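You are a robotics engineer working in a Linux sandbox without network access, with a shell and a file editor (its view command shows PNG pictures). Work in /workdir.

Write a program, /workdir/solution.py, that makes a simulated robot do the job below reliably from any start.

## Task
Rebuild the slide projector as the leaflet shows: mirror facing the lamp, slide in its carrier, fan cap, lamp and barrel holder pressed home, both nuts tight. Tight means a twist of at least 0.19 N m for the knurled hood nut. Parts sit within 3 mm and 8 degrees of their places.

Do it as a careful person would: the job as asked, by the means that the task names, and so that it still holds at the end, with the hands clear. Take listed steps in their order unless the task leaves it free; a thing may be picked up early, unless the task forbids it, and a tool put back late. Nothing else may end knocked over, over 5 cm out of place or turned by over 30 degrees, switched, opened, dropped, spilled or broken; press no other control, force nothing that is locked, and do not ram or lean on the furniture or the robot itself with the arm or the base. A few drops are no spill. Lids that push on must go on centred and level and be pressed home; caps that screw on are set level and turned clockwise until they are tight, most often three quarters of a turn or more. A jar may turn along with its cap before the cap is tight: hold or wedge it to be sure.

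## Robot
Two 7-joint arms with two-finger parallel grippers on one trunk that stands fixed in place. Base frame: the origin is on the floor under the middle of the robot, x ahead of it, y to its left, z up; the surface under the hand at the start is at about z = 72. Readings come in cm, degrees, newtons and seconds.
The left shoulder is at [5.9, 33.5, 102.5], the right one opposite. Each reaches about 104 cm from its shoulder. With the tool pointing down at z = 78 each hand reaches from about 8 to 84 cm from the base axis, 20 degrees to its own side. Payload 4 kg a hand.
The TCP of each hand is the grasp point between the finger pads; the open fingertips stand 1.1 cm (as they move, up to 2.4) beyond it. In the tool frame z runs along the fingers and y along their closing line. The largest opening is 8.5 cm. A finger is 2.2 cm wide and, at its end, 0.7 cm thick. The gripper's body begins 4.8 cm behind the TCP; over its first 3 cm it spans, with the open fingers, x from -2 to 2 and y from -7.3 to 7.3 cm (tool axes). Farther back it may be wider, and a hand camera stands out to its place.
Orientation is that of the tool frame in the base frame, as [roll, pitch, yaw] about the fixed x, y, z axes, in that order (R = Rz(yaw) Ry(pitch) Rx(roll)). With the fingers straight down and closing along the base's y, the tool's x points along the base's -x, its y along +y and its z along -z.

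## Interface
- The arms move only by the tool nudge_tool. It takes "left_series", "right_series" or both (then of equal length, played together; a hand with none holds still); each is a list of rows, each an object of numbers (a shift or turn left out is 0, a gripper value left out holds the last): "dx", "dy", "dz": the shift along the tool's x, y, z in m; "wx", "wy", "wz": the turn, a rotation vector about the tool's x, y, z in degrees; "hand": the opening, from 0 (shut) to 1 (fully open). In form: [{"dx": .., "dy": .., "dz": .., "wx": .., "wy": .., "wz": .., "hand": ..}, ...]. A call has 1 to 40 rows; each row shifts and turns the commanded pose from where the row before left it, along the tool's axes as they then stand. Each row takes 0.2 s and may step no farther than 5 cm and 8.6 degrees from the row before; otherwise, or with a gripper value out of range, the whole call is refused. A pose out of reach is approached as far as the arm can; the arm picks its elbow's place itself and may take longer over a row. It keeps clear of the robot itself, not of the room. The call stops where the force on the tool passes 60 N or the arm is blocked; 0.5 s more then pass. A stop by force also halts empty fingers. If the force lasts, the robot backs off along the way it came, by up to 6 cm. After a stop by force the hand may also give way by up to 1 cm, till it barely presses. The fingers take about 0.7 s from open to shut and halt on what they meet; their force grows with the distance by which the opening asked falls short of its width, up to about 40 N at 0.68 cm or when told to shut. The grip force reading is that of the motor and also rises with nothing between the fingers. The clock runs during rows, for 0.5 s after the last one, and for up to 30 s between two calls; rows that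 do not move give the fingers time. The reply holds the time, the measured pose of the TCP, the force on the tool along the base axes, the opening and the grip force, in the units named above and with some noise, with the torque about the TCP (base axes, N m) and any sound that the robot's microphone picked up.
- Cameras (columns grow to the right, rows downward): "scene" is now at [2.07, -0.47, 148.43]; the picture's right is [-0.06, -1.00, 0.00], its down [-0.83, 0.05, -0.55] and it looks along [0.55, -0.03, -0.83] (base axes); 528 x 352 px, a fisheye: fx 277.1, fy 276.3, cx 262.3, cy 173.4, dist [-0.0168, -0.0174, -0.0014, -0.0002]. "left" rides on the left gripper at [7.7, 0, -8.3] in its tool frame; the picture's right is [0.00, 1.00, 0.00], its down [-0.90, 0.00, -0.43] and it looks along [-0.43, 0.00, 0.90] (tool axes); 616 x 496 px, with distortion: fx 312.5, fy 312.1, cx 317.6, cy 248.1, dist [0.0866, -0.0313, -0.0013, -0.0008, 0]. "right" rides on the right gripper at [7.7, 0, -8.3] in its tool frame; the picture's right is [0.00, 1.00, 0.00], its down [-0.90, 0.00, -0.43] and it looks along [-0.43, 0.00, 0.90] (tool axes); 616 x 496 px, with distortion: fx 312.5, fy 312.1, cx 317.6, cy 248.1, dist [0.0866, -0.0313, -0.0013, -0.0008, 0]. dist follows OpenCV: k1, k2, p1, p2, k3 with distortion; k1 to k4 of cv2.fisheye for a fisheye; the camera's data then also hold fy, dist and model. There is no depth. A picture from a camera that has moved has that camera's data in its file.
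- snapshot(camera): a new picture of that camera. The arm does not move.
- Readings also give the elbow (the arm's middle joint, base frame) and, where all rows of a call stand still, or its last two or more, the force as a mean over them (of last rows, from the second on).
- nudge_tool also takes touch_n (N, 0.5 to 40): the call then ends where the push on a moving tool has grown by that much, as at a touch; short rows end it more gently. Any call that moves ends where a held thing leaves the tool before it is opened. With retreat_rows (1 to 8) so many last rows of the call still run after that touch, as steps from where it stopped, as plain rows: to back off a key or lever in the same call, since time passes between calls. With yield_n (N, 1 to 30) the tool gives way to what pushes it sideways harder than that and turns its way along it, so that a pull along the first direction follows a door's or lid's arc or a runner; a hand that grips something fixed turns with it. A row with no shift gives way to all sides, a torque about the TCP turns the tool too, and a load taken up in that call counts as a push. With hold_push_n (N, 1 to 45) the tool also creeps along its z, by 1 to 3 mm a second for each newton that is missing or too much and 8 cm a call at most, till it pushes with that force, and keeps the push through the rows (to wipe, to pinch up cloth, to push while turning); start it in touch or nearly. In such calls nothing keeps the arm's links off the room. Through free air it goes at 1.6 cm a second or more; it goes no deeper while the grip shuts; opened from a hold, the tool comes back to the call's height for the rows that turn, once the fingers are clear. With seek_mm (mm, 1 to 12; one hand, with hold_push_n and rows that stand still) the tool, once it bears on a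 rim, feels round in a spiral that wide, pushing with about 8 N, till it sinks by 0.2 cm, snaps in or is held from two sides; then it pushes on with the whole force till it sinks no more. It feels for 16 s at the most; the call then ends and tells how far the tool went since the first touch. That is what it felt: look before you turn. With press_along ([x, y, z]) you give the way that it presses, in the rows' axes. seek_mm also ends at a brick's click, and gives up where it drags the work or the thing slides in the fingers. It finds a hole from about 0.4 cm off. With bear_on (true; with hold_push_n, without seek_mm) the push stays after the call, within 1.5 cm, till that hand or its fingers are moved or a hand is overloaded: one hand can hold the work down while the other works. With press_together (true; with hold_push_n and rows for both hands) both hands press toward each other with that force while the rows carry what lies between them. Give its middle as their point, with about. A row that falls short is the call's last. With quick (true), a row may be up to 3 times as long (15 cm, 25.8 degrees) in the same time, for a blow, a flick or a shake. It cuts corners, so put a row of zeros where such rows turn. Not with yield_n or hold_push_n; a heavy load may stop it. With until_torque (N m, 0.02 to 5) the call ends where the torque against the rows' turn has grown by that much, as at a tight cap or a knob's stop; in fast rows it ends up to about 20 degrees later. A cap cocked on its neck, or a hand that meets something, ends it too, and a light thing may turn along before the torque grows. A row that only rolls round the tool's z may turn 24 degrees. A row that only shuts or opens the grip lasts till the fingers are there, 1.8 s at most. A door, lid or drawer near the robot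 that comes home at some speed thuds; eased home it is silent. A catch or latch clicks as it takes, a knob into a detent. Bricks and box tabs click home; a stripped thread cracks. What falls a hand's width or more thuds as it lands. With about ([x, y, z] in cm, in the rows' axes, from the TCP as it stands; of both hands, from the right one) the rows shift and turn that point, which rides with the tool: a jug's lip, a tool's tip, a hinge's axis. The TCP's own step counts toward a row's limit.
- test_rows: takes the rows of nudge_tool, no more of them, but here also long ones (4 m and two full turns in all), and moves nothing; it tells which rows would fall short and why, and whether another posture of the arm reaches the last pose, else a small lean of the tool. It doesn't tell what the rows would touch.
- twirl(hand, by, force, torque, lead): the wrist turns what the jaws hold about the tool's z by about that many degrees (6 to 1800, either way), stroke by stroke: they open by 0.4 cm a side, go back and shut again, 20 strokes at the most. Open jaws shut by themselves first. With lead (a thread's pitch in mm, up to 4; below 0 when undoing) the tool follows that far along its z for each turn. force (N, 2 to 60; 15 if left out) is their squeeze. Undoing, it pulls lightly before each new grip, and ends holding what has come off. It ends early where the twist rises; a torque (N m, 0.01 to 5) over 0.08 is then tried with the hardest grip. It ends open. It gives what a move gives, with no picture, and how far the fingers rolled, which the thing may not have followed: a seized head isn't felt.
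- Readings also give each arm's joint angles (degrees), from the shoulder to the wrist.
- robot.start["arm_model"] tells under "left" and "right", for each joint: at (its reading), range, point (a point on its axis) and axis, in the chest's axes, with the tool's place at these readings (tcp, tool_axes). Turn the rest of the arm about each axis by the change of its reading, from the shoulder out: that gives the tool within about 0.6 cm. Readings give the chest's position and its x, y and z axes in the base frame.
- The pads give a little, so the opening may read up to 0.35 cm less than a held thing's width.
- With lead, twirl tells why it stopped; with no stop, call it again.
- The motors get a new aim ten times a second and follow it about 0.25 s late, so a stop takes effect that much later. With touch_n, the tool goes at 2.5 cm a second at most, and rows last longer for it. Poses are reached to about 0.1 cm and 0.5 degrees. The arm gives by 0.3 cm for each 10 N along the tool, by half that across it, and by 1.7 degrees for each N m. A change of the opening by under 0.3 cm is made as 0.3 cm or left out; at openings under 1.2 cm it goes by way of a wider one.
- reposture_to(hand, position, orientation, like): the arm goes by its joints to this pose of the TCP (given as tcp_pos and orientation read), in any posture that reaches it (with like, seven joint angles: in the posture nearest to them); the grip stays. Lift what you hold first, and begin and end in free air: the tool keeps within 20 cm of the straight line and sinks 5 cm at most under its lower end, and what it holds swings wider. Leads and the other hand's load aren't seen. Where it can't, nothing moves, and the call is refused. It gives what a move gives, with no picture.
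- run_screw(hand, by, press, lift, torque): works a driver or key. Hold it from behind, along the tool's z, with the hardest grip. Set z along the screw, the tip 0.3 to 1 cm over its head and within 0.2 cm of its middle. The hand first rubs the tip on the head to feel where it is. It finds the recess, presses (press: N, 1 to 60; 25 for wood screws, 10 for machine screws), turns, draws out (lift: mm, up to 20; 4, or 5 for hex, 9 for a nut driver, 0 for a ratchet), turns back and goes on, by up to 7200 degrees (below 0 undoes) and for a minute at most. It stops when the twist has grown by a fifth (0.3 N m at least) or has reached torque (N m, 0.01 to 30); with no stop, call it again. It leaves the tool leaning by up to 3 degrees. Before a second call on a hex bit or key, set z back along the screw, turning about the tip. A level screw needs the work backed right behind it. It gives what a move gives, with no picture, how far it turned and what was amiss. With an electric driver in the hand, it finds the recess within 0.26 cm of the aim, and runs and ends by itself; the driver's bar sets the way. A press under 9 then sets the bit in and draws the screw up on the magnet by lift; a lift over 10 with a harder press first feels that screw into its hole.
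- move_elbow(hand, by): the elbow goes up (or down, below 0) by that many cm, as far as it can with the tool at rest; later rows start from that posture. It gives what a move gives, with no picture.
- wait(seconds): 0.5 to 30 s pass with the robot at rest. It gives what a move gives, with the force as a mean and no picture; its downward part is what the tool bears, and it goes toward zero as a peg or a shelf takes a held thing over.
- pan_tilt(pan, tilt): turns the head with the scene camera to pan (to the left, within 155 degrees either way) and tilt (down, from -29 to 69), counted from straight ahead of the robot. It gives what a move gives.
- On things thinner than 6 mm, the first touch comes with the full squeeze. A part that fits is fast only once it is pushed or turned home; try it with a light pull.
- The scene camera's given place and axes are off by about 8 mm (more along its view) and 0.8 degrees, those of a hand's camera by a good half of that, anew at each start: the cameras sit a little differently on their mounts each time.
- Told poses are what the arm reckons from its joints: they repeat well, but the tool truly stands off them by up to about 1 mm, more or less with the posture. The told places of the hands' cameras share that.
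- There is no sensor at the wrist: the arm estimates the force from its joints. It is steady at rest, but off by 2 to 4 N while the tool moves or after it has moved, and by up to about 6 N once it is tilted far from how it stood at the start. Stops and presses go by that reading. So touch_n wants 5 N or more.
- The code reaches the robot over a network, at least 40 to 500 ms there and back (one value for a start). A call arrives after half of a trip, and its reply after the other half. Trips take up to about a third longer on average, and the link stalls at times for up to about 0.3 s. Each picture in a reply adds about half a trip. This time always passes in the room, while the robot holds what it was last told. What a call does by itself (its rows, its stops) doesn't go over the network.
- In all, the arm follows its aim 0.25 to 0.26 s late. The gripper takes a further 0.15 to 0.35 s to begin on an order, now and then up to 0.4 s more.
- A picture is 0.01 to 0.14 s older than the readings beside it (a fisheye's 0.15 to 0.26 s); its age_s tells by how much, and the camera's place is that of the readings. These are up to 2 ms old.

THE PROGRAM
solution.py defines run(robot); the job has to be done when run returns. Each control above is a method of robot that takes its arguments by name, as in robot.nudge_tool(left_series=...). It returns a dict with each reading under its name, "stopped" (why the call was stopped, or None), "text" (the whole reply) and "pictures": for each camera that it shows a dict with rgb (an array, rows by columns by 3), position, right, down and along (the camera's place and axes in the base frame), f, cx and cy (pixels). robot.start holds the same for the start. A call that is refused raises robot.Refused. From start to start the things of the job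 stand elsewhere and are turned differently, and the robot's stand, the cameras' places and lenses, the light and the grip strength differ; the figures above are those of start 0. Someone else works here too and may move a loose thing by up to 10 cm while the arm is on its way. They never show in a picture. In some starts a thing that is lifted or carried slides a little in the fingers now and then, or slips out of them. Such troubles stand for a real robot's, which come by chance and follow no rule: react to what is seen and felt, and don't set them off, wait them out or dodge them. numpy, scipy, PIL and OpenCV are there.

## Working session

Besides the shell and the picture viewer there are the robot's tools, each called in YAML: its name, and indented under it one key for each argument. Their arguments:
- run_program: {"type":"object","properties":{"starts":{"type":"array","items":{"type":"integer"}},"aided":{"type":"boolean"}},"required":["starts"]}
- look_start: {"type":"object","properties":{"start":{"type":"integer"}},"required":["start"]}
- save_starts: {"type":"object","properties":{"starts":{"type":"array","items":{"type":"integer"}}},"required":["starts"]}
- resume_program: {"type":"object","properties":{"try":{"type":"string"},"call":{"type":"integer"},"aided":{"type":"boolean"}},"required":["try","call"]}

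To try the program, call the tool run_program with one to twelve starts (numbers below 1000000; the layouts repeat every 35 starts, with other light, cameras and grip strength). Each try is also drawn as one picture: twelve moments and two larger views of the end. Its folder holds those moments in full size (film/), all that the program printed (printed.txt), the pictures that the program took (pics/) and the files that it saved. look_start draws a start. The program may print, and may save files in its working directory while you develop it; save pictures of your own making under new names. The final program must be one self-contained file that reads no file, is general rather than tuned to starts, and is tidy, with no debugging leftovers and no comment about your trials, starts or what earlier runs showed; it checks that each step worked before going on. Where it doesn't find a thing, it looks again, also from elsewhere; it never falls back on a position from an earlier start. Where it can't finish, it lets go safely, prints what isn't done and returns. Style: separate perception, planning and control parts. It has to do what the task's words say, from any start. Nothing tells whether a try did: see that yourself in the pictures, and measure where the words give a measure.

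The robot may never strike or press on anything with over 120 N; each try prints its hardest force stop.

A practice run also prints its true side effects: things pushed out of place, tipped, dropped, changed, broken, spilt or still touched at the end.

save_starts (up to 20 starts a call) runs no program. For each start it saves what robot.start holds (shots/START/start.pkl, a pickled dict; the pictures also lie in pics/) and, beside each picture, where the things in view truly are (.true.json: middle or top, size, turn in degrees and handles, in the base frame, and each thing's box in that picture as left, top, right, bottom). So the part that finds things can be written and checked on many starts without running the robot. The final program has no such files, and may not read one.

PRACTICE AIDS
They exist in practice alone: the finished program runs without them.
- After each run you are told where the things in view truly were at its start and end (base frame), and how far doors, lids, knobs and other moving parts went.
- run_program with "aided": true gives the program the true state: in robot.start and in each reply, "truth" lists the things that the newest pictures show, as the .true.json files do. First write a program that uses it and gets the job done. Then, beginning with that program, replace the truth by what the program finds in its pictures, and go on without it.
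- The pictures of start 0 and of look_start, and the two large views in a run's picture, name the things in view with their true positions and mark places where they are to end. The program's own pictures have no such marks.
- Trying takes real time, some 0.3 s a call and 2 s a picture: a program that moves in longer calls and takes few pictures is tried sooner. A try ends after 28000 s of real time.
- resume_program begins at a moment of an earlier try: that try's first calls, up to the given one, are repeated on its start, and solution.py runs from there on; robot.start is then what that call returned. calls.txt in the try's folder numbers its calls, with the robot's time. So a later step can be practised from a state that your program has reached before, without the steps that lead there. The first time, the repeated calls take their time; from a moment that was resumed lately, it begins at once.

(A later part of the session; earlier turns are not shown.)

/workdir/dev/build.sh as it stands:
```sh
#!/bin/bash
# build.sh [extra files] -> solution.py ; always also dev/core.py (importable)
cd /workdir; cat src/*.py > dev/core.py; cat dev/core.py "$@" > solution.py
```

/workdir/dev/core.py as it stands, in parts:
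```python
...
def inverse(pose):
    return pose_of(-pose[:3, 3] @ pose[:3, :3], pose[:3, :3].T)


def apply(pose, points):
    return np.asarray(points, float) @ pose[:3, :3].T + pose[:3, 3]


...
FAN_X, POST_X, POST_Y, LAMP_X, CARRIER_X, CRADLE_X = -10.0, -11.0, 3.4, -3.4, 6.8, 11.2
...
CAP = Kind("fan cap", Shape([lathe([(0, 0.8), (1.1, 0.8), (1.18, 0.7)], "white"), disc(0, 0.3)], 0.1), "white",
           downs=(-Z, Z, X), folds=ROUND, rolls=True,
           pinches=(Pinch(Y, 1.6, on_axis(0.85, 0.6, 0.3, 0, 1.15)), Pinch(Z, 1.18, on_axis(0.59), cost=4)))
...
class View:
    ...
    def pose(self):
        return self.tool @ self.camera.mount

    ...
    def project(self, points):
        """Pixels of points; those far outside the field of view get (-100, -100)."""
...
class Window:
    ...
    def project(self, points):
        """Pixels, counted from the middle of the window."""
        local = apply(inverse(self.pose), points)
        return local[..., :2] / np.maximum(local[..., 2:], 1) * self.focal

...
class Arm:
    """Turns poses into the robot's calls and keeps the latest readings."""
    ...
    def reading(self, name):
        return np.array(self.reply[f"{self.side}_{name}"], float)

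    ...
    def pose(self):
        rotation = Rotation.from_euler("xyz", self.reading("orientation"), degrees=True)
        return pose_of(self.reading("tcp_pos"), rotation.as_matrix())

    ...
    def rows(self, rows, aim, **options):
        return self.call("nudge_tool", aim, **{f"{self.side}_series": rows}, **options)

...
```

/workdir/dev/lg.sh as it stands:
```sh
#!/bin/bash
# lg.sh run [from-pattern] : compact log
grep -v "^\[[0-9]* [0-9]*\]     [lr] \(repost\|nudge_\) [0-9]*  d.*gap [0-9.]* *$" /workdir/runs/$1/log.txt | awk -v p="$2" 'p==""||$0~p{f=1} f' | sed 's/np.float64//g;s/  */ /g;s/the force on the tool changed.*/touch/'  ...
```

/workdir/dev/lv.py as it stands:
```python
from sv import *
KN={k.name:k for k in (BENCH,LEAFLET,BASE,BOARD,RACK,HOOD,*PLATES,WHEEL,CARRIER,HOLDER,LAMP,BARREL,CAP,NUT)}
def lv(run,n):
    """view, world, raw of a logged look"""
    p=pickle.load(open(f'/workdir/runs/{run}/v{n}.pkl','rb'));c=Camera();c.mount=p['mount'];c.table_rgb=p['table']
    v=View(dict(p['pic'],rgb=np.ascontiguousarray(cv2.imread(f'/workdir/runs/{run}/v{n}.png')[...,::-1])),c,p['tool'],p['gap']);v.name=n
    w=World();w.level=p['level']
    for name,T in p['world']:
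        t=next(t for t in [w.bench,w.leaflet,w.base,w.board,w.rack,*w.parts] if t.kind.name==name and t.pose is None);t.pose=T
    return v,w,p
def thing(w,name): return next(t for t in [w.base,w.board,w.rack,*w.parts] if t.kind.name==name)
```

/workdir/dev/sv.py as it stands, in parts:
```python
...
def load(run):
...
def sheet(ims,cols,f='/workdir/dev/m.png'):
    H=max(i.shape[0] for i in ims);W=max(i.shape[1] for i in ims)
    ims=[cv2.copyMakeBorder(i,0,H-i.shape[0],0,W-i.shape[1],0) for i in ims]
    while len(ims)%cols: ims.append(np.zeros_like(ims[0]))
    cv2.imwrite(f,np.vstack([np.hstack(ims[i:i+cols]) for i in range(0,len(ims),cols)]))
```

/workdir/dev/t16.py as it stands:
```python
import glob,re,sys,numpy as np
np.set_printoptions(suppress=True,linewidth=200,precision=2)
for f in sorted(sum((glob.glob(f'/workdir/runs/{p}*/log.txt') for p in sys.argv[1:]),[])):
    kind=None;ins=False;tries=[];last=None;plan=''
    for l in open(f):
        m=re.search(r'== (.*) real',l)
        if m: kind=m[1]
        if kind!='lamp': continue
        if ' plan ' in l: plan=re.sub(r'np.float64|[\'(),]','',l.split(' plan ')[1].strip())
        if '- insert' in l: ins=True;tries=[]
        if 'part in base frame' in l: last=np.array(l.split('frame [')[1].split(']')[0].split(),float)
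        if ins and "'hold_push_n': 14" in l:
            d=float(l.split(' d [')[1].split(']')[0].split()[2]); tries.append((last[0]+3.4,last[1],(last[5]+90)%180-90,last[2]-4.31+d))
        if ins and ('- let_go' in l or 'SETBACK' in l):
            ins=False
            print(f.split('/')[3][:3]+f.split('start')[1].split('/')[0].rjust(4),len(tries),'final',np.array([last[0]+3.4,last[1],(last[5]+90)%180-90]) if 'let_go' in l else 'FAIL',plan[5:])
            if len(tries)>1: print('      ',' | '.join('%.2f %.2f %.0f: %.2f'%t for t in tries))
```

View /workdir/dev/m.png

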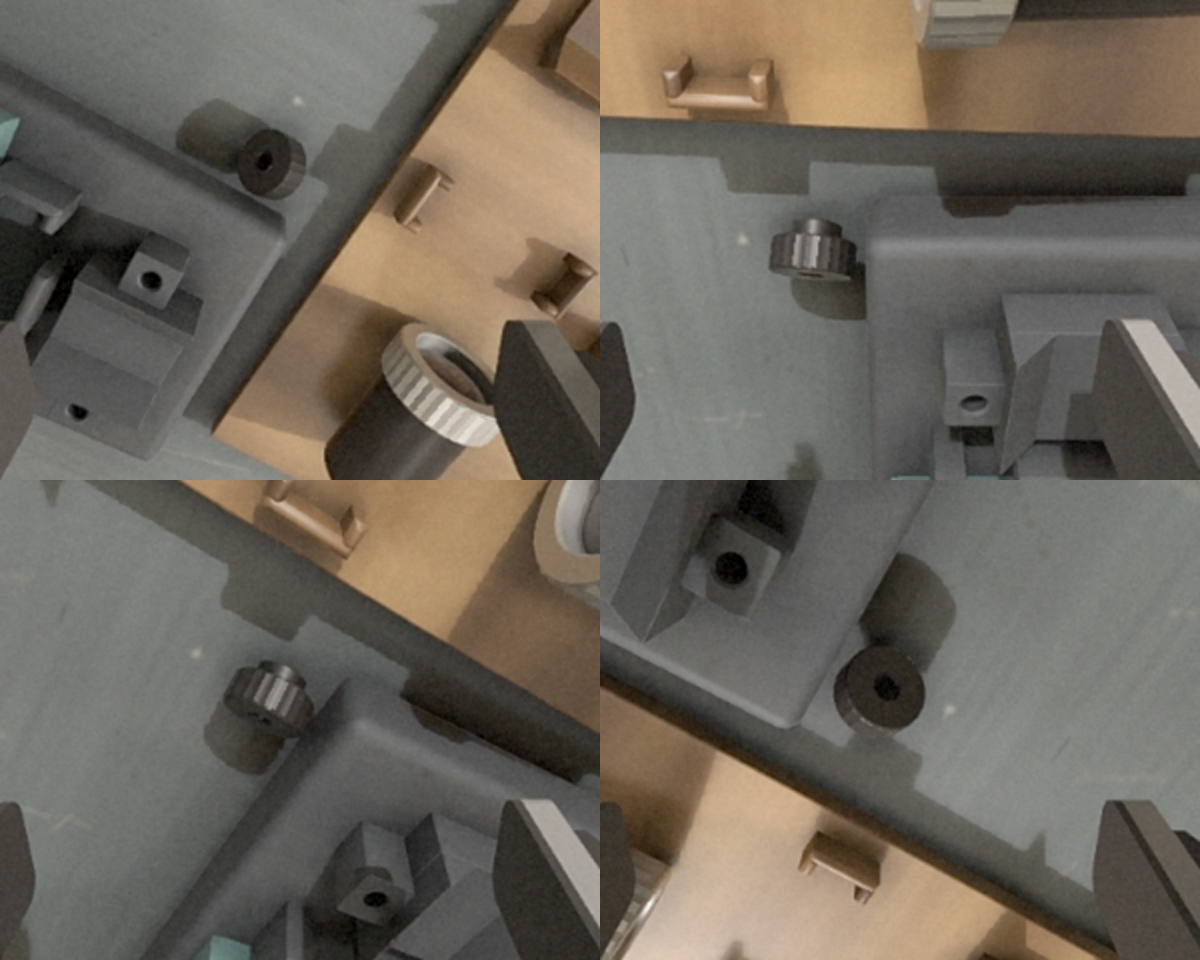

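```bash
cd /workdir && python3 dev/t16.py 030 | grep -A1 -v " 1 final" | grep -v " 1 final\|^--" | cut -c1-420; echo; dev/lg.sh 030_start149 '== fan cap' 175 | head -44
```

```text
030 148 2 final [-0.13  0.03  0.01] right 7.1 2.3 lean 45 cam +0.7 hd -180 lean 45 cam -0.7 hd -100
       -0.04 0.06 -0: 0.70 | -0.10 0.03 -0: 0.61
030 150 0 final FAIL right 5.8 2.3 lean 45 cam +0.7 hd 87 lean 45 cam -0.7 hd -90
030 151 0 final FAIL right 9.0 2.3 lean 31 cam +0.5 hd -141 lean 60 cam -0.9 hd -40
030 153 15 final FAIL right 8.0 2.3 lean 45 cam +0.7 hd 32 lean 45 cam -0.7 hd -90
       -0.01 0.03 0: 0.96 | -0.12 0.05 0: 0.99 | 0.08 0.02 -0: 1.02 | 0.09 0.07 5: 1.00 | 0.11 -0.06 -5: 0.66 | 0.05 -0.09 -1: 0.97 | -0.02 0.10 0: 0.98 | -0.10 0.10 5: 1.05 | -0.14 0.04 -5: 0.90 | 0.09 -0.09 5: 1.02 | 0.09 -0.04 -5: 0.88 | -0.15 -0.15 0: 0.99 | -0.12 0.13 -0: 1.02 | 0.12 -0.09 -1: 0.96 | 0.18 0.06 -0: 0.93
030 153 15 final FAIL right 8.3 2.3 lean 30 cam -0.5 hd 135 lean 60 cam +0.9 hd 90
       -0.03 0.08 -0: 0.99 | 0.14 -0.07 -0: 1.03 | 0.17 0.01 0: 0.97 | -0.03 -0.00 5: 0.94 | 0.07 0.04 -5: 0.78 | -0.07 0.11 0: 0.96 | 0.00 -0.10 0: 0.90 | 0.08 0.01 5: 0.92 | 0.05 0.06 -5: 0.80 | -0.06 0.04 5: 0.91 | -0.16 -0.04 -5: 0.93 | 0.11 0.05 -0: 0.86 | -0.03 -0.06 -0: 0.88 | -0.27 0.09 0: 0.94 | -0.13 -0.03 0: 0.95
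030 153 0 final FAIL right 8.4 2.3 lean 60 cam +0.9 hd -48 lean 30 cam -0.5 hd -110
030 153 12 final [-0.46  0.15 -0.08] right 8.3 2.3 lean 60 cam +0.9 hd -48 lean 30 cam -0.5 hd -110
       -0.12 0.01 0: 0.92 | -0.07 -0.03 -0: 0.93 | 0.18 -0.03 -0: 0.94 | 0.19 -0.13 5: 1.13 | 0.15 -0.17 -5: 1.12 | -0.03 -0.18 -0: 1.14 | 0.09 -0.01 -0: 1.14 | -0.18 0.06 5: 0.79 | -0.04 -0.01 -5: 1.13 | 0.10 -0.14 5: 1.05 | 0.20 -0.11 -4: 0.99 | -0.09 -0.11 -0: 0.62
030 154 0 final FAIL right 10.3 2.3 lean 46 cam +0.7 hd 40 lean 45 cam -0.7 hd -100
030 155 15 final FAIL right 10.2 2.3 lean 32 cam -0.5 hd 23 lean 60 cam +0.9 hd 80
       -0.04 -0.03 -0: 1.07 | -0.05 0.05 -0: 1.03 | -0.06 0.10 0: 0.99 | -0.02 -0.01 5: 0.99 | -0.08 0.04 -4: 0.88 | -0.09 0.14 -0: 0.92 | -0.11 -0.06 0: 0.76 | 0.06 0.08 5: 1.02 | 0.09 0.04 -5: 0.82 | -0.15 0.06 5: 1.06 | -0.11 0.02 -5: 0.87 | 0.09 0.14 0: 0.94 | -0.07 -0.13 0: 0.88 | -0.17 0.16 -0: 0.95 | -0.12 -0.05 -0: 0.75
030 155 0 final FAIL left 6.8 2.3 lean 60 cam +0.9 hd -95 lean 30 cam -0.5 hd 90
030 158 4 final [-0.01  0.06  5.26] right 8.3 2.3 lean 30 cam -0.5 hd 140 lean 60 cam +0.9 hd 90
       0.00 -0.03 0: 0.86 | 0.07 -0.06 -0: 0.90 | -0.08 0.04 -0: 1.04 | -0.01 0.03 5: 0.48

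[82 200] == fan cap real 262
[91 220] refine [88, 91] sup 0.86 seen 377 col 0.69 ft 1.0 m 0.82 [ 0.03 0.03 -0.01 -0.15 2.09 -0.32]
[91 220] near sup 0.86 seen 377 col 0.69 ft 1.0 m 0.82 [ 56.23 -36.12 73.23 -179.83 0.92 0.73]
[91 220] contrast 1.63 [ 0. -0. -1.]
[91 220] contrast 1.27 [ 0. -0. -1.]
[91 220] located fan cap [ 56.22 -36.12 73.23 -180. 0.36 0. ] off goal [ -3.28 -47.9 -6.65] 180.0 
[91 220] plan False ('right', (10.8), (1.6), 'lean 30 cam -0.5 hd 30', 'lean 60 cam +0.9 hd 90')
[91 220] - grasp
[94 233] refine [94] sup 0.81 seen 194 col 0.63 ft 1.0 m 0.68 [ 0.02 0. -0.02 0.15 0.16 -0.01]
[96 238] r nudge_ 4 {'touch_n': 12} d [-0.06 -0.03 -4.88] miss [-0.05 0. -0.02 -0.1 0.17 0.24] F [ 0.8 0. -0.6] gap 2.83 
[97 239] r nudge_ 5 {'touch_n': 7} d [ 0.04 0. -1.19] miss [-0.01 0. -0.01 -0.1 0.17 0.14] F [ 1.1 -0.2 -0.6] gap 2.83 
[99 243] r nudge_ 3 {'touch_n': 14} d [0. 0.01 3.92] miss [ 0.01 -0.02 -0. -0.05 0.09 0.14] F [ 0.9 -0.9 -2. ] gap 1.56 
[101 244] hand v101 sup 0.79 seen 188 col 0.00 ft 1.0 m 0.30 [ 0.02 0.01 0.02 -0. 0.02 0. ] 
[101 244] - set_down
[106 268] hand v106 sup 0.75 seen 188 col 0.00 ft 1.0 m 0.28 [ 0.03 -0. 0.02 0. -0. -0. ] 
[107 271] r nudge_ 3 {'touch_n': 12} d [ 0.05 0.02 -3.21] miss [ 0.05 0.01 -0.01 -0.09 0.2 0.24] F [-1.8 -1.2 2.5] gap 1.56 
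[108 272] r nudge_ 5 {'touch_n': 7} d [-0.06 0.04 -0.79] miss [-0.01 0.05 0.3 0.31 0.05 0.18] F [-0.5 0.1 7.1] gap 1.56 
[108 272] part in base frame [ -3.23 -18.52 0.81 0.06 -89.65 0.11]
[108 272] - let_go
[110 276] == fan cap real 312
[119 305] refine [116, 119] sup 0.77 seen 319 col 0.70 ft 1.0 m 0.72 [ 0.05 -0.01 -0.09 1.16 -1.07 -0.73]
[119 305] near sup 0.76 seen 378 col 0.68 ft 1.0 m 0.72 [ 41.05 6.09 72.78 73.12 69.73 -67.57]
[119 305] located fan cap [ 41.05 6.09 72.75 70.86 67.57 -69.01] off goal [-18.46 -6.27 -6.54] 90.0 
[119 305] plan True ('left', (10.6), (1.6), 'lean 60 cam +0.9 hd 91', 'lean 30 cam -0.5 hd -90')
[119 305] - grasp
[124 326] refine [124] sup 0.85 seen 148 col 0.88 ft 1.0 m 0.67 [ 0.02 -0.05 -0. 0.06 -0. 0.57]
[126 330] l nudge_ 4 {'touch_n': 12} d [ 0.02 -0.01 -4.85] miss [-0. 0.02 -0.01 -0.06 -0.01 0.02] F [-2. 0.3 0.1] gap 2.76 
[127 332] l nudge_ 5 {'touch_n': 7} d [-0.01 -0.04 -1.16] miss [-0.01 -0.02 0.03 -0.06 -0.01 0.02] F [-2.5 0.3 -0.6] gap 2.76 
[129 336] l nudge_ 3 {'touch_n': 14} d [0.05 0.02 4.01] miss [ 0.03 0.01 0.03 -0.06 -0.01 0.02] F [-2.7 1.4 -0.3] gap 1.56 
[131 337] hand v131 sup 0.65 seen 158 col 0.00 ft 1.0 m 0.24 [ 0.01 -0. 0.01 0.01 -0.01 -0. ] 
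[131 337] - insert
[136 353] hand v136 sup 0.59 seen 160 col 0.00 ft 1.0 m 0.21 [-0. 0. -0. -0. 0.01 0. ] 
[136 353] base sup 0.81 seen 1972 col 0.00 ft 1.0 m 0.39 [-0.01 0.03 0.04 0. -0. 0. ]
[137 356] l nudge_ 4 {'touch_n': 12} d [-0.03 -0.03 -5.51] miss [-0.05 -0.04 -0.04 -0.06 -0.1 -0.13] F [-1.7 -0.7 0.5] gap 1.56 
[139 357] hand v139 sup 0.61 seen 160 col 0.00 ft 1.0 m 0.22 [-0. -0. -0. 0. 0.01 -0. ] 
[139 357] base sup 0.77 seen 4814 col 0.00 ft 1.0 m 0.38 [ 0. -0.01 -0. 0. -0.01 -0.02]
[141 360] l nudge_ 7 {'touch_n': 7} d [ 0.02 -0.08 -0.53] miss [ 0.04 -0.05 1.15 -0.08 -0.09 -0.01] F [-1.6 -0.2 1.5] gap 1.56 touch
[141 360] part in base frame [ -9.95 0.05 7.55 -0.12 -0.15 179.99]
[142 363] l nudge_ 12 {'hold_push_n': 14} d [ 0.13 -0.04 -0.06] miss None F [-2.2 0.6 14.9] gap 1.56 left_mean force=[-2.81, 0.17, 12.56]
[145 365] hand v145 sup 0.62 seen 160 col 0.00 ft 1.0 m 0.22 [-0. -0. -0. 0. 0.01 -0. ] 
[147 368] l nudge_ 7 {'touch_n': 7} d [ 0.06 -0.07 -0.45] miss [-0.04 0.07 1.14 0.01 0.08 0.09] F [-0.7 -0.7 1.6] gap 1.56 touch
[147 368] part in base frame [ -10.2 -0.04 7.54 -0.01 -0.12 -179.91]
[148 371] l nudge_ 12 {'hold_push_n': 14} d [ 0.09 -0.05 -0.04] miss None F [-1.5 -0.3 13.7] gap 1.56 left_mean force=[-1.93, -0.07, 12.56]
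[151 373] hand v151 sup 0.61 seen 160 col 0.00 ft 1.0 m 0.22 [-0. -0. -0. 0. 0.01 -0. ] 
```

```bash
cd /workdir && dev/lg.sh 030_start155 '^.57[0-9] ' 175 | head -30; echo; dev/lg.sh 030_start153 '^.38[3-9] ' 175 | head -26
```

```text
[575 1214] refine [572, 575] sup 0.86 seen 495 col 0.48 ft 1.0 m 0.75 [ 0.05 -0.11 0.03 -1.13 -3.8 -2.02]
[575 1214] near sup 0.86 seen 497 col 0.48 ft 1.0 m 0.75 [ 37.31 -35.54 72.02 1.98 -1.31 0.57]
[575 1214] located hood nut [ 37.3 -35.56 72.02 0. -0. 0.57] off goal [-13.87 -43.4 -10.75] 0.1 
[575 1214] plan True ('right', (2.0), (2.4), 'lean 0 cam -0.0 hd -179', 'lean 0 cam -0.0 hd 60')
[575 1214] - grasp
[578 1227] refine [578] sup 0.70 seen 245 col 0.52 ft 1.0 m 0.57 [-0.03 0.01 -0.03 0.14 0.03 0.01]
[580 1232] r nudge_ 4 {'touch_n': 12} d [-0.08 -0.04 -4.79] miss [-0.04 -0.01 0.03 0.3 0. 0.12] F [ 0.5 -0.3 2.9] gap 3.64 
[581 1233] r nudge_ 5 {'touch_n': 7} d [ 0.02 -0.02 -1.26] miss [-0.02 -0.03 -0.03 0.3 0. 0.12] F [-0.8 -1.1 3.1] gap 3.64 
[583 1237] r nudge_ 3 {'touch_n': 14} d [-0.03 0.03 4. ] miss [-0.05 0. -0.01 0.3 0. 0.02] F [ 0.5 -0.7 0.3] gap 2.4 
[585 1238] hand v585 sup 0.68 seen 283 col 0.00 ft 1.0 m 0.28 [-0.03 0. -0.02 0.01 -0.01 -0. ] 
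[585 1238] - insert
[589 1248] hand v589 sup 0.70 seen 282 col 0.00 ft 1.0 m 0.29 [-0.01 -0.01 -0.01 0.01 0.01 -0. ] 
[589 1248] base sup 0.34 seen 213 col 0.00 ft 1.0 m 0.13 [-0.04 -0.04 0. -0. -0. 0.03]
[590 1250] r nudge_ 2 {'touch_n': 12} d [-0.01 0.02 -2.8 ] miss [ 0.01 0. -0.02 -0.2 -0.01 0.12] F [ 0.6 -0.7 2.9] gap 2.4 
[592 1251] hand v592 sup 0.68 seen 282 col 0.00 ft 1.0 m 0.28 [0. 0. 0. 0.01 0. 0. ] 
[592 1251] base sup 0.35 seen 416 col 0.00 ft 1.0 m 0.15 [-0.06 -0.07 0. -0. -0. 0.02]
[592 1251] !! SETBACK the base is no longer where it was
[592 1251] - clear_hand
[593 1252] - set_down
[597 1257] hand v597 sup 0.75 seen 282 col 0.00 ft 1.0 m 0.31 [ 0. 0. 0. 0.02 -0. -0. ] 
[598 1259] r nudge_ 3 {'touch_n': 12} d [ 0.07 -0.01 -3.25] miss [ 0.05 0.01 -0.05 0.16 0.21 -0.2 ] F [-0.3 -0.9 2.6] gap 2.4 
[599 1261] r nudge_ 5 {'touch_n': 7} d [ 0. 0.01 -0.68] miss [ 0.05 0.02 0.37 0.16 0.21 -0.2 ] F [-1.6 0.1 4.4] gap 2.4 touch
[599 1261] part in base frame [ -3.22 -16.02 0.05 -0.1 0.11 -15.38]
[599 1261] - let_go
[601 1264] == hood nut real 758
[608 1276] refine [605, 608] sup 0.66 seen 5211 col 0.72 ft 1.0 m 0.72 [-0.09 -0.04 0.13 0.01 0.44 -0.14]
[608 1276] near sup 0.66 seen 5238 col 0.72 ft 1.0 m 0.72 [ 54.48 -3.18 72.03 -0.4 0.48 -89.96]
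[608 1276] refine [605, 608] sup 0.75 seen 787 col 0.39 ft 1.0 m 0.62 [-0.04 -0.06 -0. 0.36 -0.22 -0.19]
[608 1276] near sup 0.75 seen 789 col 0.39 ft 1.0 m 0.62 [ 64.33 -3.38 72.05 0.52 -0.38 164.7 ]
[615 1290] refine [612, 615] sup 0.81 seen 492 col 0.48 ft 1.0 m 0.71 [ 0.03 0.03 -0.02 2.71 -0.84 0.02]

[384 683] == lamp real 522
[391 700] refine [388, 391] sup 0.69 seen 958 col 0.61 ft 1.0 m 0.72 [-0.02 0.11 0. -3.28 3.29 0.03]
[391 700] near sup 0.70 seen 955 col 0.61 ft 1.0 m 0.72 [ 42.6 10.49 73.22 -100.59 46.14 103.34]
[391 700] located lamp [ 42.6 10.49 73.21 -98.29 60.56 112.27] off goal [-18.51 6.97 -5.36] 105.9 
[391 700] plan True ('right', (8.4), (2.3), 'lean 60 cam +0.9 hd -48', 'lean 30 cam -0.5 hd -110')
[391 700] - grasp
[395 718] refine [395] sup 0.84 seen 444 col 0.63 ft 1.0 m 0.81 [-0.03 -0.01 -0.05 0.36 0.37 0.25]
[397 722] r nudge_ 4 {'touch_n': 12} d [-0.05 0.02 -4.82] miss [-0.02 -0.01 0.01 -0.01 0.09 0.19] F [ 1. -2.3 1.3] gap 3.56 
[398 724] r nudge_ 5 {'touch_n': 7} d [ 0.01 -0.04 -1.25] miss [-0.01 -0.05 -0.04 -0.05 0.12 0.11] F [ 1.3 -2.4 1.8] gap 3.56 
[400 727] r nudge_ 3 {'touch_n': 14} d [-0.04 0.06 4.02] miss [-0.05 0.02 0.02 0.06 0.15 0.09] F [-0.6 -0.8 -0.6] gap 2.28 
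[402 728] hand v402 sup 0.80 seen 426 col 0.00 ft 1.0 m 0.35 [-0.03 0. -0.02 -0.03 0.03 0.02] 
[402 728] - insert
[402 728] !! SETBACK there is no clear way
[402 728] - clear_hand
[403 730] - set_down
[406 732] hand v406 sup 0.79 seen 423 col 0.00 ft 1.0 m 0.35 [ 0. 0.01 0. -0.03 0.03 0.02] 
[407 735] r nudge_ 3 {'touch_n': 12} d [ 0.05 0.03 -3.18] miss [-0.04 0.02 -0.03 -0.06 -0.12 -0.05] F [ 0.9 -1.7 1. ] gap 2.28 
[408 737] r nudge_ 5 {'touch_n': 7} d [ 0. 0.01 -0.82] miss [-0.04 0.03 0.25 -0.06 -0.12 -0.05] F [ 1. -1.7 3. ] gap 2.28 touch
[408 737] part in base frame [ -7.14 -15.29 1.19 21.9 -91.28 49.29]
[408 737] - let_go
[410 740] == lamp real 544
[417 760] refine [414, 417] sup 0.68 seen 977 col 0.54 ft 1.0 m 0.67 [ 0.01 -0.02 0.03 0.57 -0.79 -0.26]
[417 760] near sup 0.68 seen 969 col 0.56 ft 1.0 m 0.68 [ 44.19 8.86 73.19 -100.33 44.16 102.39]
[417 760] located lamp [ 44.19 8.86 73.2 -98.19 60.78 112.32] off goal [-16.91 5.34 -5.38] 105.9 
[417 760] plan True ('right', (8.3), (2.3), 'lean 60 cam +0.9 hd -48', 'lean 30 cam -0.5 hd -110')
[417 760] - grasp
```

```bash
cd /workdir && sed -e "s/kind!='lamp'/kind!=KIND/; s/last\[0\]+3.4/last[0]-SX/g; s/last\[2\]-4.31/last[2]-SZ/; s/^for f in/KIND,SX,SZ=sys.argv.pop(1),float(sys.argv.pop(1)),float(sys.argv.pop(1))\nfor f in/" dev/t16.py > dev/t18.py; python3 dev/t18.py "fan cap" -10 6.7 026 027 029 030 | grep -A1 -v " 1 final" | grep -v " 1 final\|^--" | cut -c1-420; dev/lg.sh 030_start149 '^.229 ' 175 | grep -E "SETBACK|==|located|plan|contrast|REV|pressed|base frame|snap" | head -30
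```

```text
030 149 15 final FAIL left 10.6 1.6 lean 60 cam +0.9 hd 91 lean 30 cam -0.5 hd -90
       0.05 0.05 -0: 0.79 | -0.20 -0.04 0: 0.80 | 0.10 -0.06 -0: 0.79 | -0.04 -0.22 0: 0.80 | 0.03 0.18 0: 0.79 | -0.15 -0.23 0: 0.79 | -0.06 0.18 -0: 0.83 | 0.15 -0.14 -0: 0.80 | 0.10 0.15 0: 0.83 | -0.22 0.03 0: 0.80 | 0.28 -0.05 0: 0.80 | -0.25 -0.12 -0: 0.80 | -0.25 0.20 0: 0.81 | 0.23 -0.10 0: 0.80 | 0.24 0.11 0: 0.79
[229 475] !! SETBACK the fan cap does not go in
[237 490] part in base frame [ 17.66 -20.92 0.68 -100.85 41.74 100.65]
[239 493] == fan cap real 429
[252 519] contrast 0.37 [-0. -0. -1.]
[252 519] REVERSED
[252 519] located fan cap [ 44.64 -13.03 72.85 40.29 82.57 -34.8 ] off goal [-14.46 -25.26 -6.48] 90.0 
[252 519] plan False ('right', (2.3), (1.6), 'lean 4 cam +0.0 hd -48', 'lean 0 cam +0.0 hd -0')
[267 547] part in base frame [ -3.75 -19.06 0.79 -69.1 -69.25 -69.19]
[269 551] == fan cap real 464
[276 562] contrast 0.21 [0. 0. 1.]
[276 562] located fan cap [ 40.4 5.86 72.8 127. -1.35 127.01] off goal [-18.52 -5.95 -6.53] 90.0 
[276 562] plan True ('left', (10.3), (1.6), 'lean 45 cam +0.7 hd 179', 'lean 45 cam -0.7 hd 90')
[297 614] part in base frame [-10.01 -0.01 6.36 -0.13 -0.17 -0.03]
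[300 618] part in base frame [-9.83 0.17 6.22 0.5 -0.77 -0.19]
[309 637] pressed False
[309 637] == fan cap real 502
[328 673] contrast 0.08 [-0. -0. 1.]
[328 673] located fan cap [ 60.43 15.35 75.88 -55.03 75.69 47.57] off goal [ 1.13 4.09 -3.44] 90.0 
[328 673] plan False ('left', (11.9), (1.6), 'lean 49 cam +0.7 hd -133', 'lean 45 cam -0.7 hd 60')
[341 718] !! SETBACK the robot refused a move (it found no way there; nothing moved)
[348 736] part in base frame [ -3.73 -18.51 0.06 -0.12 0.03 -30.08]
[350 739] == fan cap real 557
[357 751] contrast 0.09 [ 0. -0. 1.]
[357 751] contrast 0.09 [ 0. -0. 1.]
[357 751] located fan cap [40.96 5.45 72.12 -0. 0. -0.17] off goal [-18.57 -6.35 -6.62] 0.0 
[357 751] plan True ('left', (1.5), (1.6), 'lean 0 cam -0.0 hd -60', 'lean 0 cam -0.0 hd -30')
[376 781] part in base frame [ -9.98 0.03 6.93 0.09 -0.19 -120.01]
[377 784] l nudge_ 12 {'hold_push_n': 14} d [ 0.04 0. -0.13] miss None F [-4.8 0.9 14. ] gap 1.56 left_mean force=[-4.81, 0.91, 12.88] heard=snap
[379 787] part in base frame [ -9.97 0.1 6.78 0.29 0.2 -120.01]
[387 802] pressed True
```

```bash
cd /workdir && dev/lg.sh 030_start149 '^.269 ' 165 | head -36; cd dev; cat > t17.py <<'EOF'
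from lv import *
ims=[]
for n in (116,119,249,252,273,276,287,292,295):
    try: v,w,p=lv('030_start149',n)
    except Exception as e: print(n,'none');continue
    c=thing(w,'fan cap'); T=c.pose if c.pose is not None else p['tool']@p['hold']
    q=v.project(apply(T,CAP.shape.middle)).astype(int);lo=np.clip(q-45,0,v.size-90)
    ims.append(cv2.resize((255*(v.rgb[lo[1]:lo[1]+90,lo[0]:lo[0]+90,::-1]/255.)**.7).astype(np.uint8),None,fx=3,fy=3,interpolation=cv2.INTER_CUBIC))
sheet(ims,5)
EOF
python3 t17.py; ls ../runs/030_start149/v2[4-9]*.png | xargs -n1 basename | tr '\n' ' '
```

```text
[269 551] == fan cap real 464
[276 562] refine [273, 276] sup 0.81 seen 333 col 0.74 ft 1.0 m 0.76 [-0.05 0.34 -0.01 0.35 2.83 -1.11]
[276 562] near sup 0.81 seen 332 col 0.75 ft 1.0 m 0.75 [40.4 5.86 72.83 1.24 92.69 -0.25]
[276 562] contrast 0.21 [0. 0. 1.]
[276 562] located fan cap [ 40.4 5.86 72.8 127. -1.35 127.01] off goal [-18.52 -5.95 -6.53] 90.0 
[276 562] plan True ('left', (10.3), (1.6), 'lean 45 cam +0.7 hd 179', 'lean 45 cam -0.7 hd 90')
[276 562] - grasp
[280 578] refine [280] sup 0.67 seen 139 col 0.79 ft 1.0 m 0.52 [ 0.03 -0.05 0. -0. 0.23 0.82]
[282 582] l nudge_ 4 {'touch_n': 12} d [ 0.08 -0.03 -4.75] miss [-0.01 -0.01 0.05 0.09 0.1 -0.27] F [-2.8 -0.6 0. ] gap 2.76 
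[283 584] l nudge_ 5 {'touch_n': 7} d [ 0. 0. -1.24] miss [-0.01 -0.01 0.01 0.09 0.1 0.23] F [-3. 0.3 0.6] gap 2.76 
[285 588] l nudge_ 3 {'touch_n': 14} d [0.02 0.03 4.04] miss [0. 0.02 0.05 0.09 0.1 0.23] F [-2.8 -0.8 -1.3] gap 1.56 
[287 589] hand v287 sup 0.78 seen 140 col 0.00 ft 1.0 m 0.27 [-0.33 0. 0.41 0. 0.02 -0. ] 
[287 589] - insert
[292 605] hand v292 sup 0.41 seen 187 col 0.00 ft 1.0 m 0.15 [ 0.91 0.01 0.81 0. 0.01 -0. ] 
[292 605] base sup 0.74 seen 3907 col 0.00 ft 1.0 m 0.37 [ 0. 0.01 -0.01 0.02 0.01 -0.09]
[293 609] l nudge_ 4 {'touch_n': 12} d [ 0.04 -0.06 -4.86] miss [ 0.01 0.03 -0.07 -0.16 0.14 -0.01] F [-1.7 -0.8 -0.1] gap 1.56 
[295 610] hand v295 sup 0.34 seen 182 col 0.00 ft 1.0 m 0.13 [ -1.02 -0. -0.23 0. -15.05 -0. ] 
[295 610] base sup 0.71 seen 7939 col 0.00 ft 1.0 m 0.35 [-0.01 0.01 -0.01 0.01 0.01 0.01]
[297 614] l nudge_ 7 {'touch_n': 7} d [-0.04 0. -1.71] miss [-0. 0.02 -0.05 -0.17 0.13 -0.03] F [-1.6 -0.3 0.4] gap 1.56 
[297 614] part in base frame [-10.01 -0.01 6.36 -0.13 -0.17 -0.03]
[298 617] l nudge_ 12 {'hold_push_n': 14} d [ 0.14 -0.12 -0.17] miss None F [-3.1 0. 13.5] gap 1.56 left_mean force=[-3.75, 0.61, 12.38]
[299 618] l nudge_ 2 {'touch_n': 25} d [ 0. -0.02 0.01] miss [ 0. -0.02 -0.11 0.2 -0.21 -0.08] F [-2.3 -1.2 12.7] gap 1.56 
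[300 618] part in base frame [-9.83 0.17 6.22 0.5 -0.77 -0.19]
[300 618] - let_go
[302 622] - press_home
[307 633] l nudge_ 2 {'touch_n': 12} d [-0.05 0.03 -2.81] miss [-0.03 0.01 0.01 -0.14 -0.04 0.1 ] F [-0.8 -1.2 -0.4] gap 0.0 
[308 635] l nudge_ 8 {'touch_n': 7} d [ 0.03 0. -1.68] miss [ 0. 0.01 0.13 -0.14 -0.04 0.1 ] F [-2.6 -0.2 2.5] gap 0.0 
[309 637] pressed False
[309 637] == fan cap real 502
[318 651] base sup 0.72 seen 8640 col 0.00 ft 1.0 m 0.36 [ 0.04 -0.01 0.01 0. -0. 0.06]
[318 651] near sup 0.69 seen 257 col 0.74 ft 1.0 m 0.61 [ 60.46 15.41 75.84 -46.9 71.54 52.47]
[318 651] search fan cap sup 0.69 seen 257 col 0.74 ft 1.0 m 0.61 [ 60.46 15.41 75.84 -46.9 71.54 52.47]
[328 673] refine [323, 328] sup 0.80 seen 375 col 0.76 ft 1.0 m 0.75 [-0.03 -0.06 0.03 -7.86 -1.2 0.87]
[328 673] near sup 0.79 seen 370 col 0.76 ft 1.0 m 0.74 [ 60.43 15.35 75.87 -50.47 78.09 52.38]
[328 673] contrast 0.08 [-0. -0. 1.]
[328 673] located fan cap [ 60.43 15.35 75.88 -55.03 75.69 47.57] off goal [ 1.13 4.09 -3.44] 90.0 
v243.png v246.png v249.png v252.png v255.png v26.png v262.png v265.png v273.png v276.png v280.png v287.png v29.png v292.png v295.png 
```

View /workdir/dev/m.png

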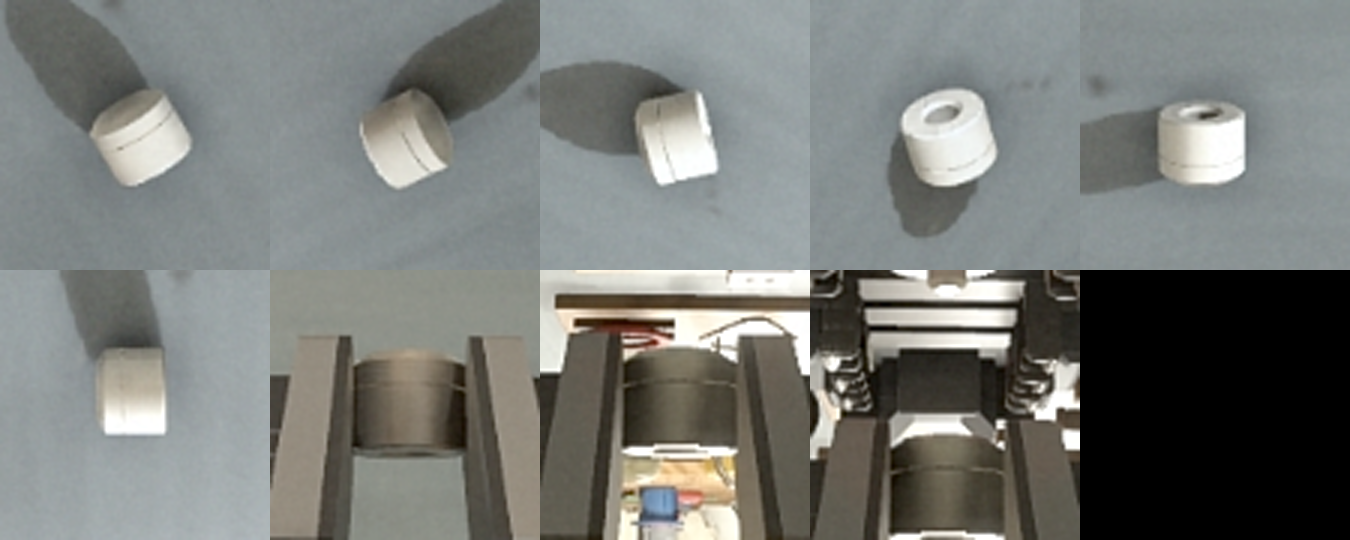

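```bash
cd /workdir && dev/lg.sh 030_start153 '== lamp' 150 | sed -n '14,24p'; cat > dev/x1.py <<'EOF'

import pickle as _pk
np.set_printoptions(suppress=True,linewidth=200,precision=2)
def run(robot):
    tr,sn,vn,side=open('/workdir/dev/resume.txt').read().split()
    st=_pk.load(open(f'/workdir/runs/{tr}/state{sn}.pkl','rb'));p=_pk.load(open(f'/workdir/runs/{tr}/v{vn}.pkl','rb'))
    for k,v in st['start'].items(): robot.start.setdefault(k,v)
    arm=Arm(robot,side);hold=p['hold'];base=dict(p['world'])['projector base']
    def show(tag):
        T=inverse(base)@arm.pose@hold
        print(tag,(T[:3,3]-(LAMP_X,0,4.31)).round(2),'yaw %.1f'%((np.degrees(np.arctan2(T[1,0],T[0,0]))+90)%180-90),'F',arm.reading('contact_force'),'Tz',arm.reading('ft_torque')[2],arm.reply.get('heard') or '',(arm.stopped or '')[-50:])
    show('start')
    axis=hold[:3,2];about=apply(hold,(0,0,-1))
    for step in [2.5]*3+[-2.5]*10:
        w=axis*step
        arm.rows([dict(wx=w[0],wy=w[1],wz=w[2])]+[{}]*2,None,hold_push_n=12,press_along=(-axis).tolist(),about=about.tolist())
        show(step)
EOF
dev/build.sh dev/x1.py
```

```text
[155 340] base sup 0.74 seen 3290 col 0.00 ft 1.0 m 0.36 [ 0.06 0. -0.04 -0. -0. 0.05]
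[156 342] r nudge_ 2 {'touch_n': 12} d [ 0.07 0.02 -2.88] miss [ 0.01 0.02 -0.04 -0.13 -0. 0.06] F [-3. 0.4 0. ] gap 2.28 
[158 343] hand v158 sup 0.84 seen 522 col 0.00 ft 1.0 m 0.38 [ 0.01 0.01 0.01 -0.23 -0.01 0.22] 
[158 343] base sup 0.70 seen 7770 col 0.00 ft 1.0 m 0.35 [-0.01 0. 0. -0.01 -0.01 -0. ]
[160 346] r nudge_ 8 {'touch_n': 7} d [ 0.04 0.03 -0.64] miss [ 0.04 0.03 1.3 -0.22 0.18 0.02] F [-2. -0.6 1.3] gap 2.28 touch
[160 346] part in base frame [ -3.41 0.03 5.3 0.34 -0.28 -179.98]
[161 349] r nudge_ 12 {'hold_push_n': 14} d [-0.02 0.05 -0.03] miss None F [-5.6 -2.8 13.8] gap 2.28 right_mean force=[-5.49, -2.84, 12.39]
[164 351] hand v164 sup 0.83 seen 515 col 0.00 ft 1.0 m 0.37 [-0.04 -0.03 -0.03 0.07 0.06 -0.08] 
[166 354] r nudge_ 8 {'touch_n': 7} d [ 0.02 0.1 -0.4 ] miss [ 0.03 -0. 1.35 -0.17 -0.35 0.2 ] F [-2.4 0.3 0.7] gap 2.28 touch
[166 354] part in base frame [ -3.52 0.05 5.35 0.26 0.55 -179.8 ]
[167 358] r nudge_ 12 {'hold_push_n': 14} d [ 0.01 0.09 -0.05] miss None F [-6. -1.2 13.4] gap 2.28 right_mean force=[-5.67, -1.1, 12.59]
```

```bash
cd /workdir && s=$(ls runs/030_start153/state*.pkl | sed 's/.*state//;s/.pkl//' | sort -n | head -1); echo "030_start153 $s 158 right" > dev/resume.txt; cat dev/resume.txt
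```

```text
030_start153 45 158 right
```

resume_program:
  try: "030_start153"
  call: 160

```text
start 153: the program ran to its end; ended at 364 s after 13 calls; force stops 0; side effects: sp lamp is still touched; picture: runs/031_start153/film.png
truly, at the start (base frame, cm): lamp mirror middle [55.3, 33.2, 75.7], turned -111.0 degrees; brass-framed lens middle [52.1, 24.5, 75.7], turned -111.0 degrees; green heat filter middle [56.4, 36.1, 75.7], turned -111.0 degrees; steel-framed lens middle [53.1, 27.4, 75.7], turned -111.0 degrees; fan wheel middle [46.8, -29.7, 73.2], turned 180.0 degrees; slide carrier middle [44.1, -1.8, 74.3], turned -93.0 degrees; colour slide middle [54.2, 30.3, 75.7], turned -111.0 degrees; lens barrel middle [60.9, -20.3, 75.2], turned 1.0 degrees; lamp hood middle [74.2, 27.8, 76.9], turned -82.0 degrees; fan cap middle [73.1, 13.2, 72.6], turned 159.0 degrees; projector lamp middle [77.4, 2.9, 73.2], turned -145.0 degrees; barrel holder middle [64.8, -33.4, 73.3], turned -88.0 degrees; knurled hood nut middle [47.6, -12.7, 72.7], turned 55.0 degrees; knurled hood nut middle [79.1, -40.1, 72.7], turned 45.0 degrees; projector base middle [59.3, 1.7, 77.9], turned -90.0 degrees; projector parts board middle [67.1, -23.3, 73.4], turned -92.0 degrees
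truly, at the end (base frame, cm): lamp mirror middle [55.3, 33.2, 75.7], turned -111.0 degrees; brass-framed lens middle [52.1, 24.5, 75.7], turned -111.0 degrees; green heat filter middle [56.4, 36.1, 75.7], turned -111.0 degrees; steel-framed lens middle [53.1, 27.4, 75.7], turned -111.0 degrees; fan wheel middle [59.5, 11.8, 77.4], turned 136.0 degrees; slide carrier middle [44.1, -1.8, 74.3], turned -93.0 degrees; colour slide middle [54.2, 30.3, 75.7], turned -111.0 degrees; lens barrel middle [60.9, -20.3, 75.2], turned 1.0 degrees; lamp hood middle [74.2, 27.8, 76.9], turned -82.0 degrees; fan cap middle [59.5, 11.8, 79.3], turned -166.0 degrees; projector lamp middle [59.5, 5.4, 79.1], turned -92.0 degrees; barrel holder middle [64.8, -33.4, 73.3], turned -88.0 degrees; projector base middle [59.3, 1.7, 77.9], turned -90.0 degrees; lens rack middle [54.2, 30.3, 73.3], turned -111.0 degrees; projector parts board middle [67.1, -23.3, 73.4], turned -92.0 degrees; projector leaflet middle [92.3, -1.4, 85.3], turned -91.0 degrees
start [0.01 0.04 1.01] yaw 0.0 F [-2.  -0.6  1.3] Tz 0.03  es on the row's line, as far along as the tool got
2.5 [-0.03  0.01  1.01] yaw 2.1 F [-5.5 -2.1 11.8] Tz -0.25  
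2.5 [-0.16  0.    0.99] yaw 4.7 F [-5.6 -3.  12.9] Tz -0.32  
2.5 [-0.21  0.06  0.99] yaw 7.6 F [-4.6 -1.3 10.1] Tz -0.11  
-2.5 [-0.22  0.1   0.99] yaw 5.2 F [-3.5 -0.9 11.1] Tz -0.04  
-2.5 [-0.23  0.12  1.02] yaw 2.7 F [-3.  -1.3 12. ] Tz -0.08  
-2.5 [-0.24  0.12  1.01] yaw 0.1 F [-3.5 -1.4 12.7] Tz -0.19  
-2.5 [-0.25  0.14  1.01] yaw -2.4 F [-3.4 -0.7 12.2] Tz -0.17  
-2.5 [-0.29 -0.01  0.7 ] yaw -5.0 F [-2.5  1.9  8.3] Tz -0.07  
-2.5 [-0.27 -0.01  0.58] yaw -7.2 F [-4.4 -1.3 12.1] Tz 0.05  
-2.5 [-0.29  0.01  0.56] yaw -9.3 F [-4.2 -0.7 11.9] Tz 0.08  
-2.5 [-0.25  0.01  0.55] yaw -11.9 F [-3.7 -0.5 10.8] Tz 0.13  
-2.5 [-0.21  0.01  0.52] yaw -14.2 F [-3.5 -1.5 10.8] Tz 0.23  
-2.5 [-0.2  -0.    0.49] yaw -16.6 F [-2.2 -0.6 11.5] Tz 0.46
```

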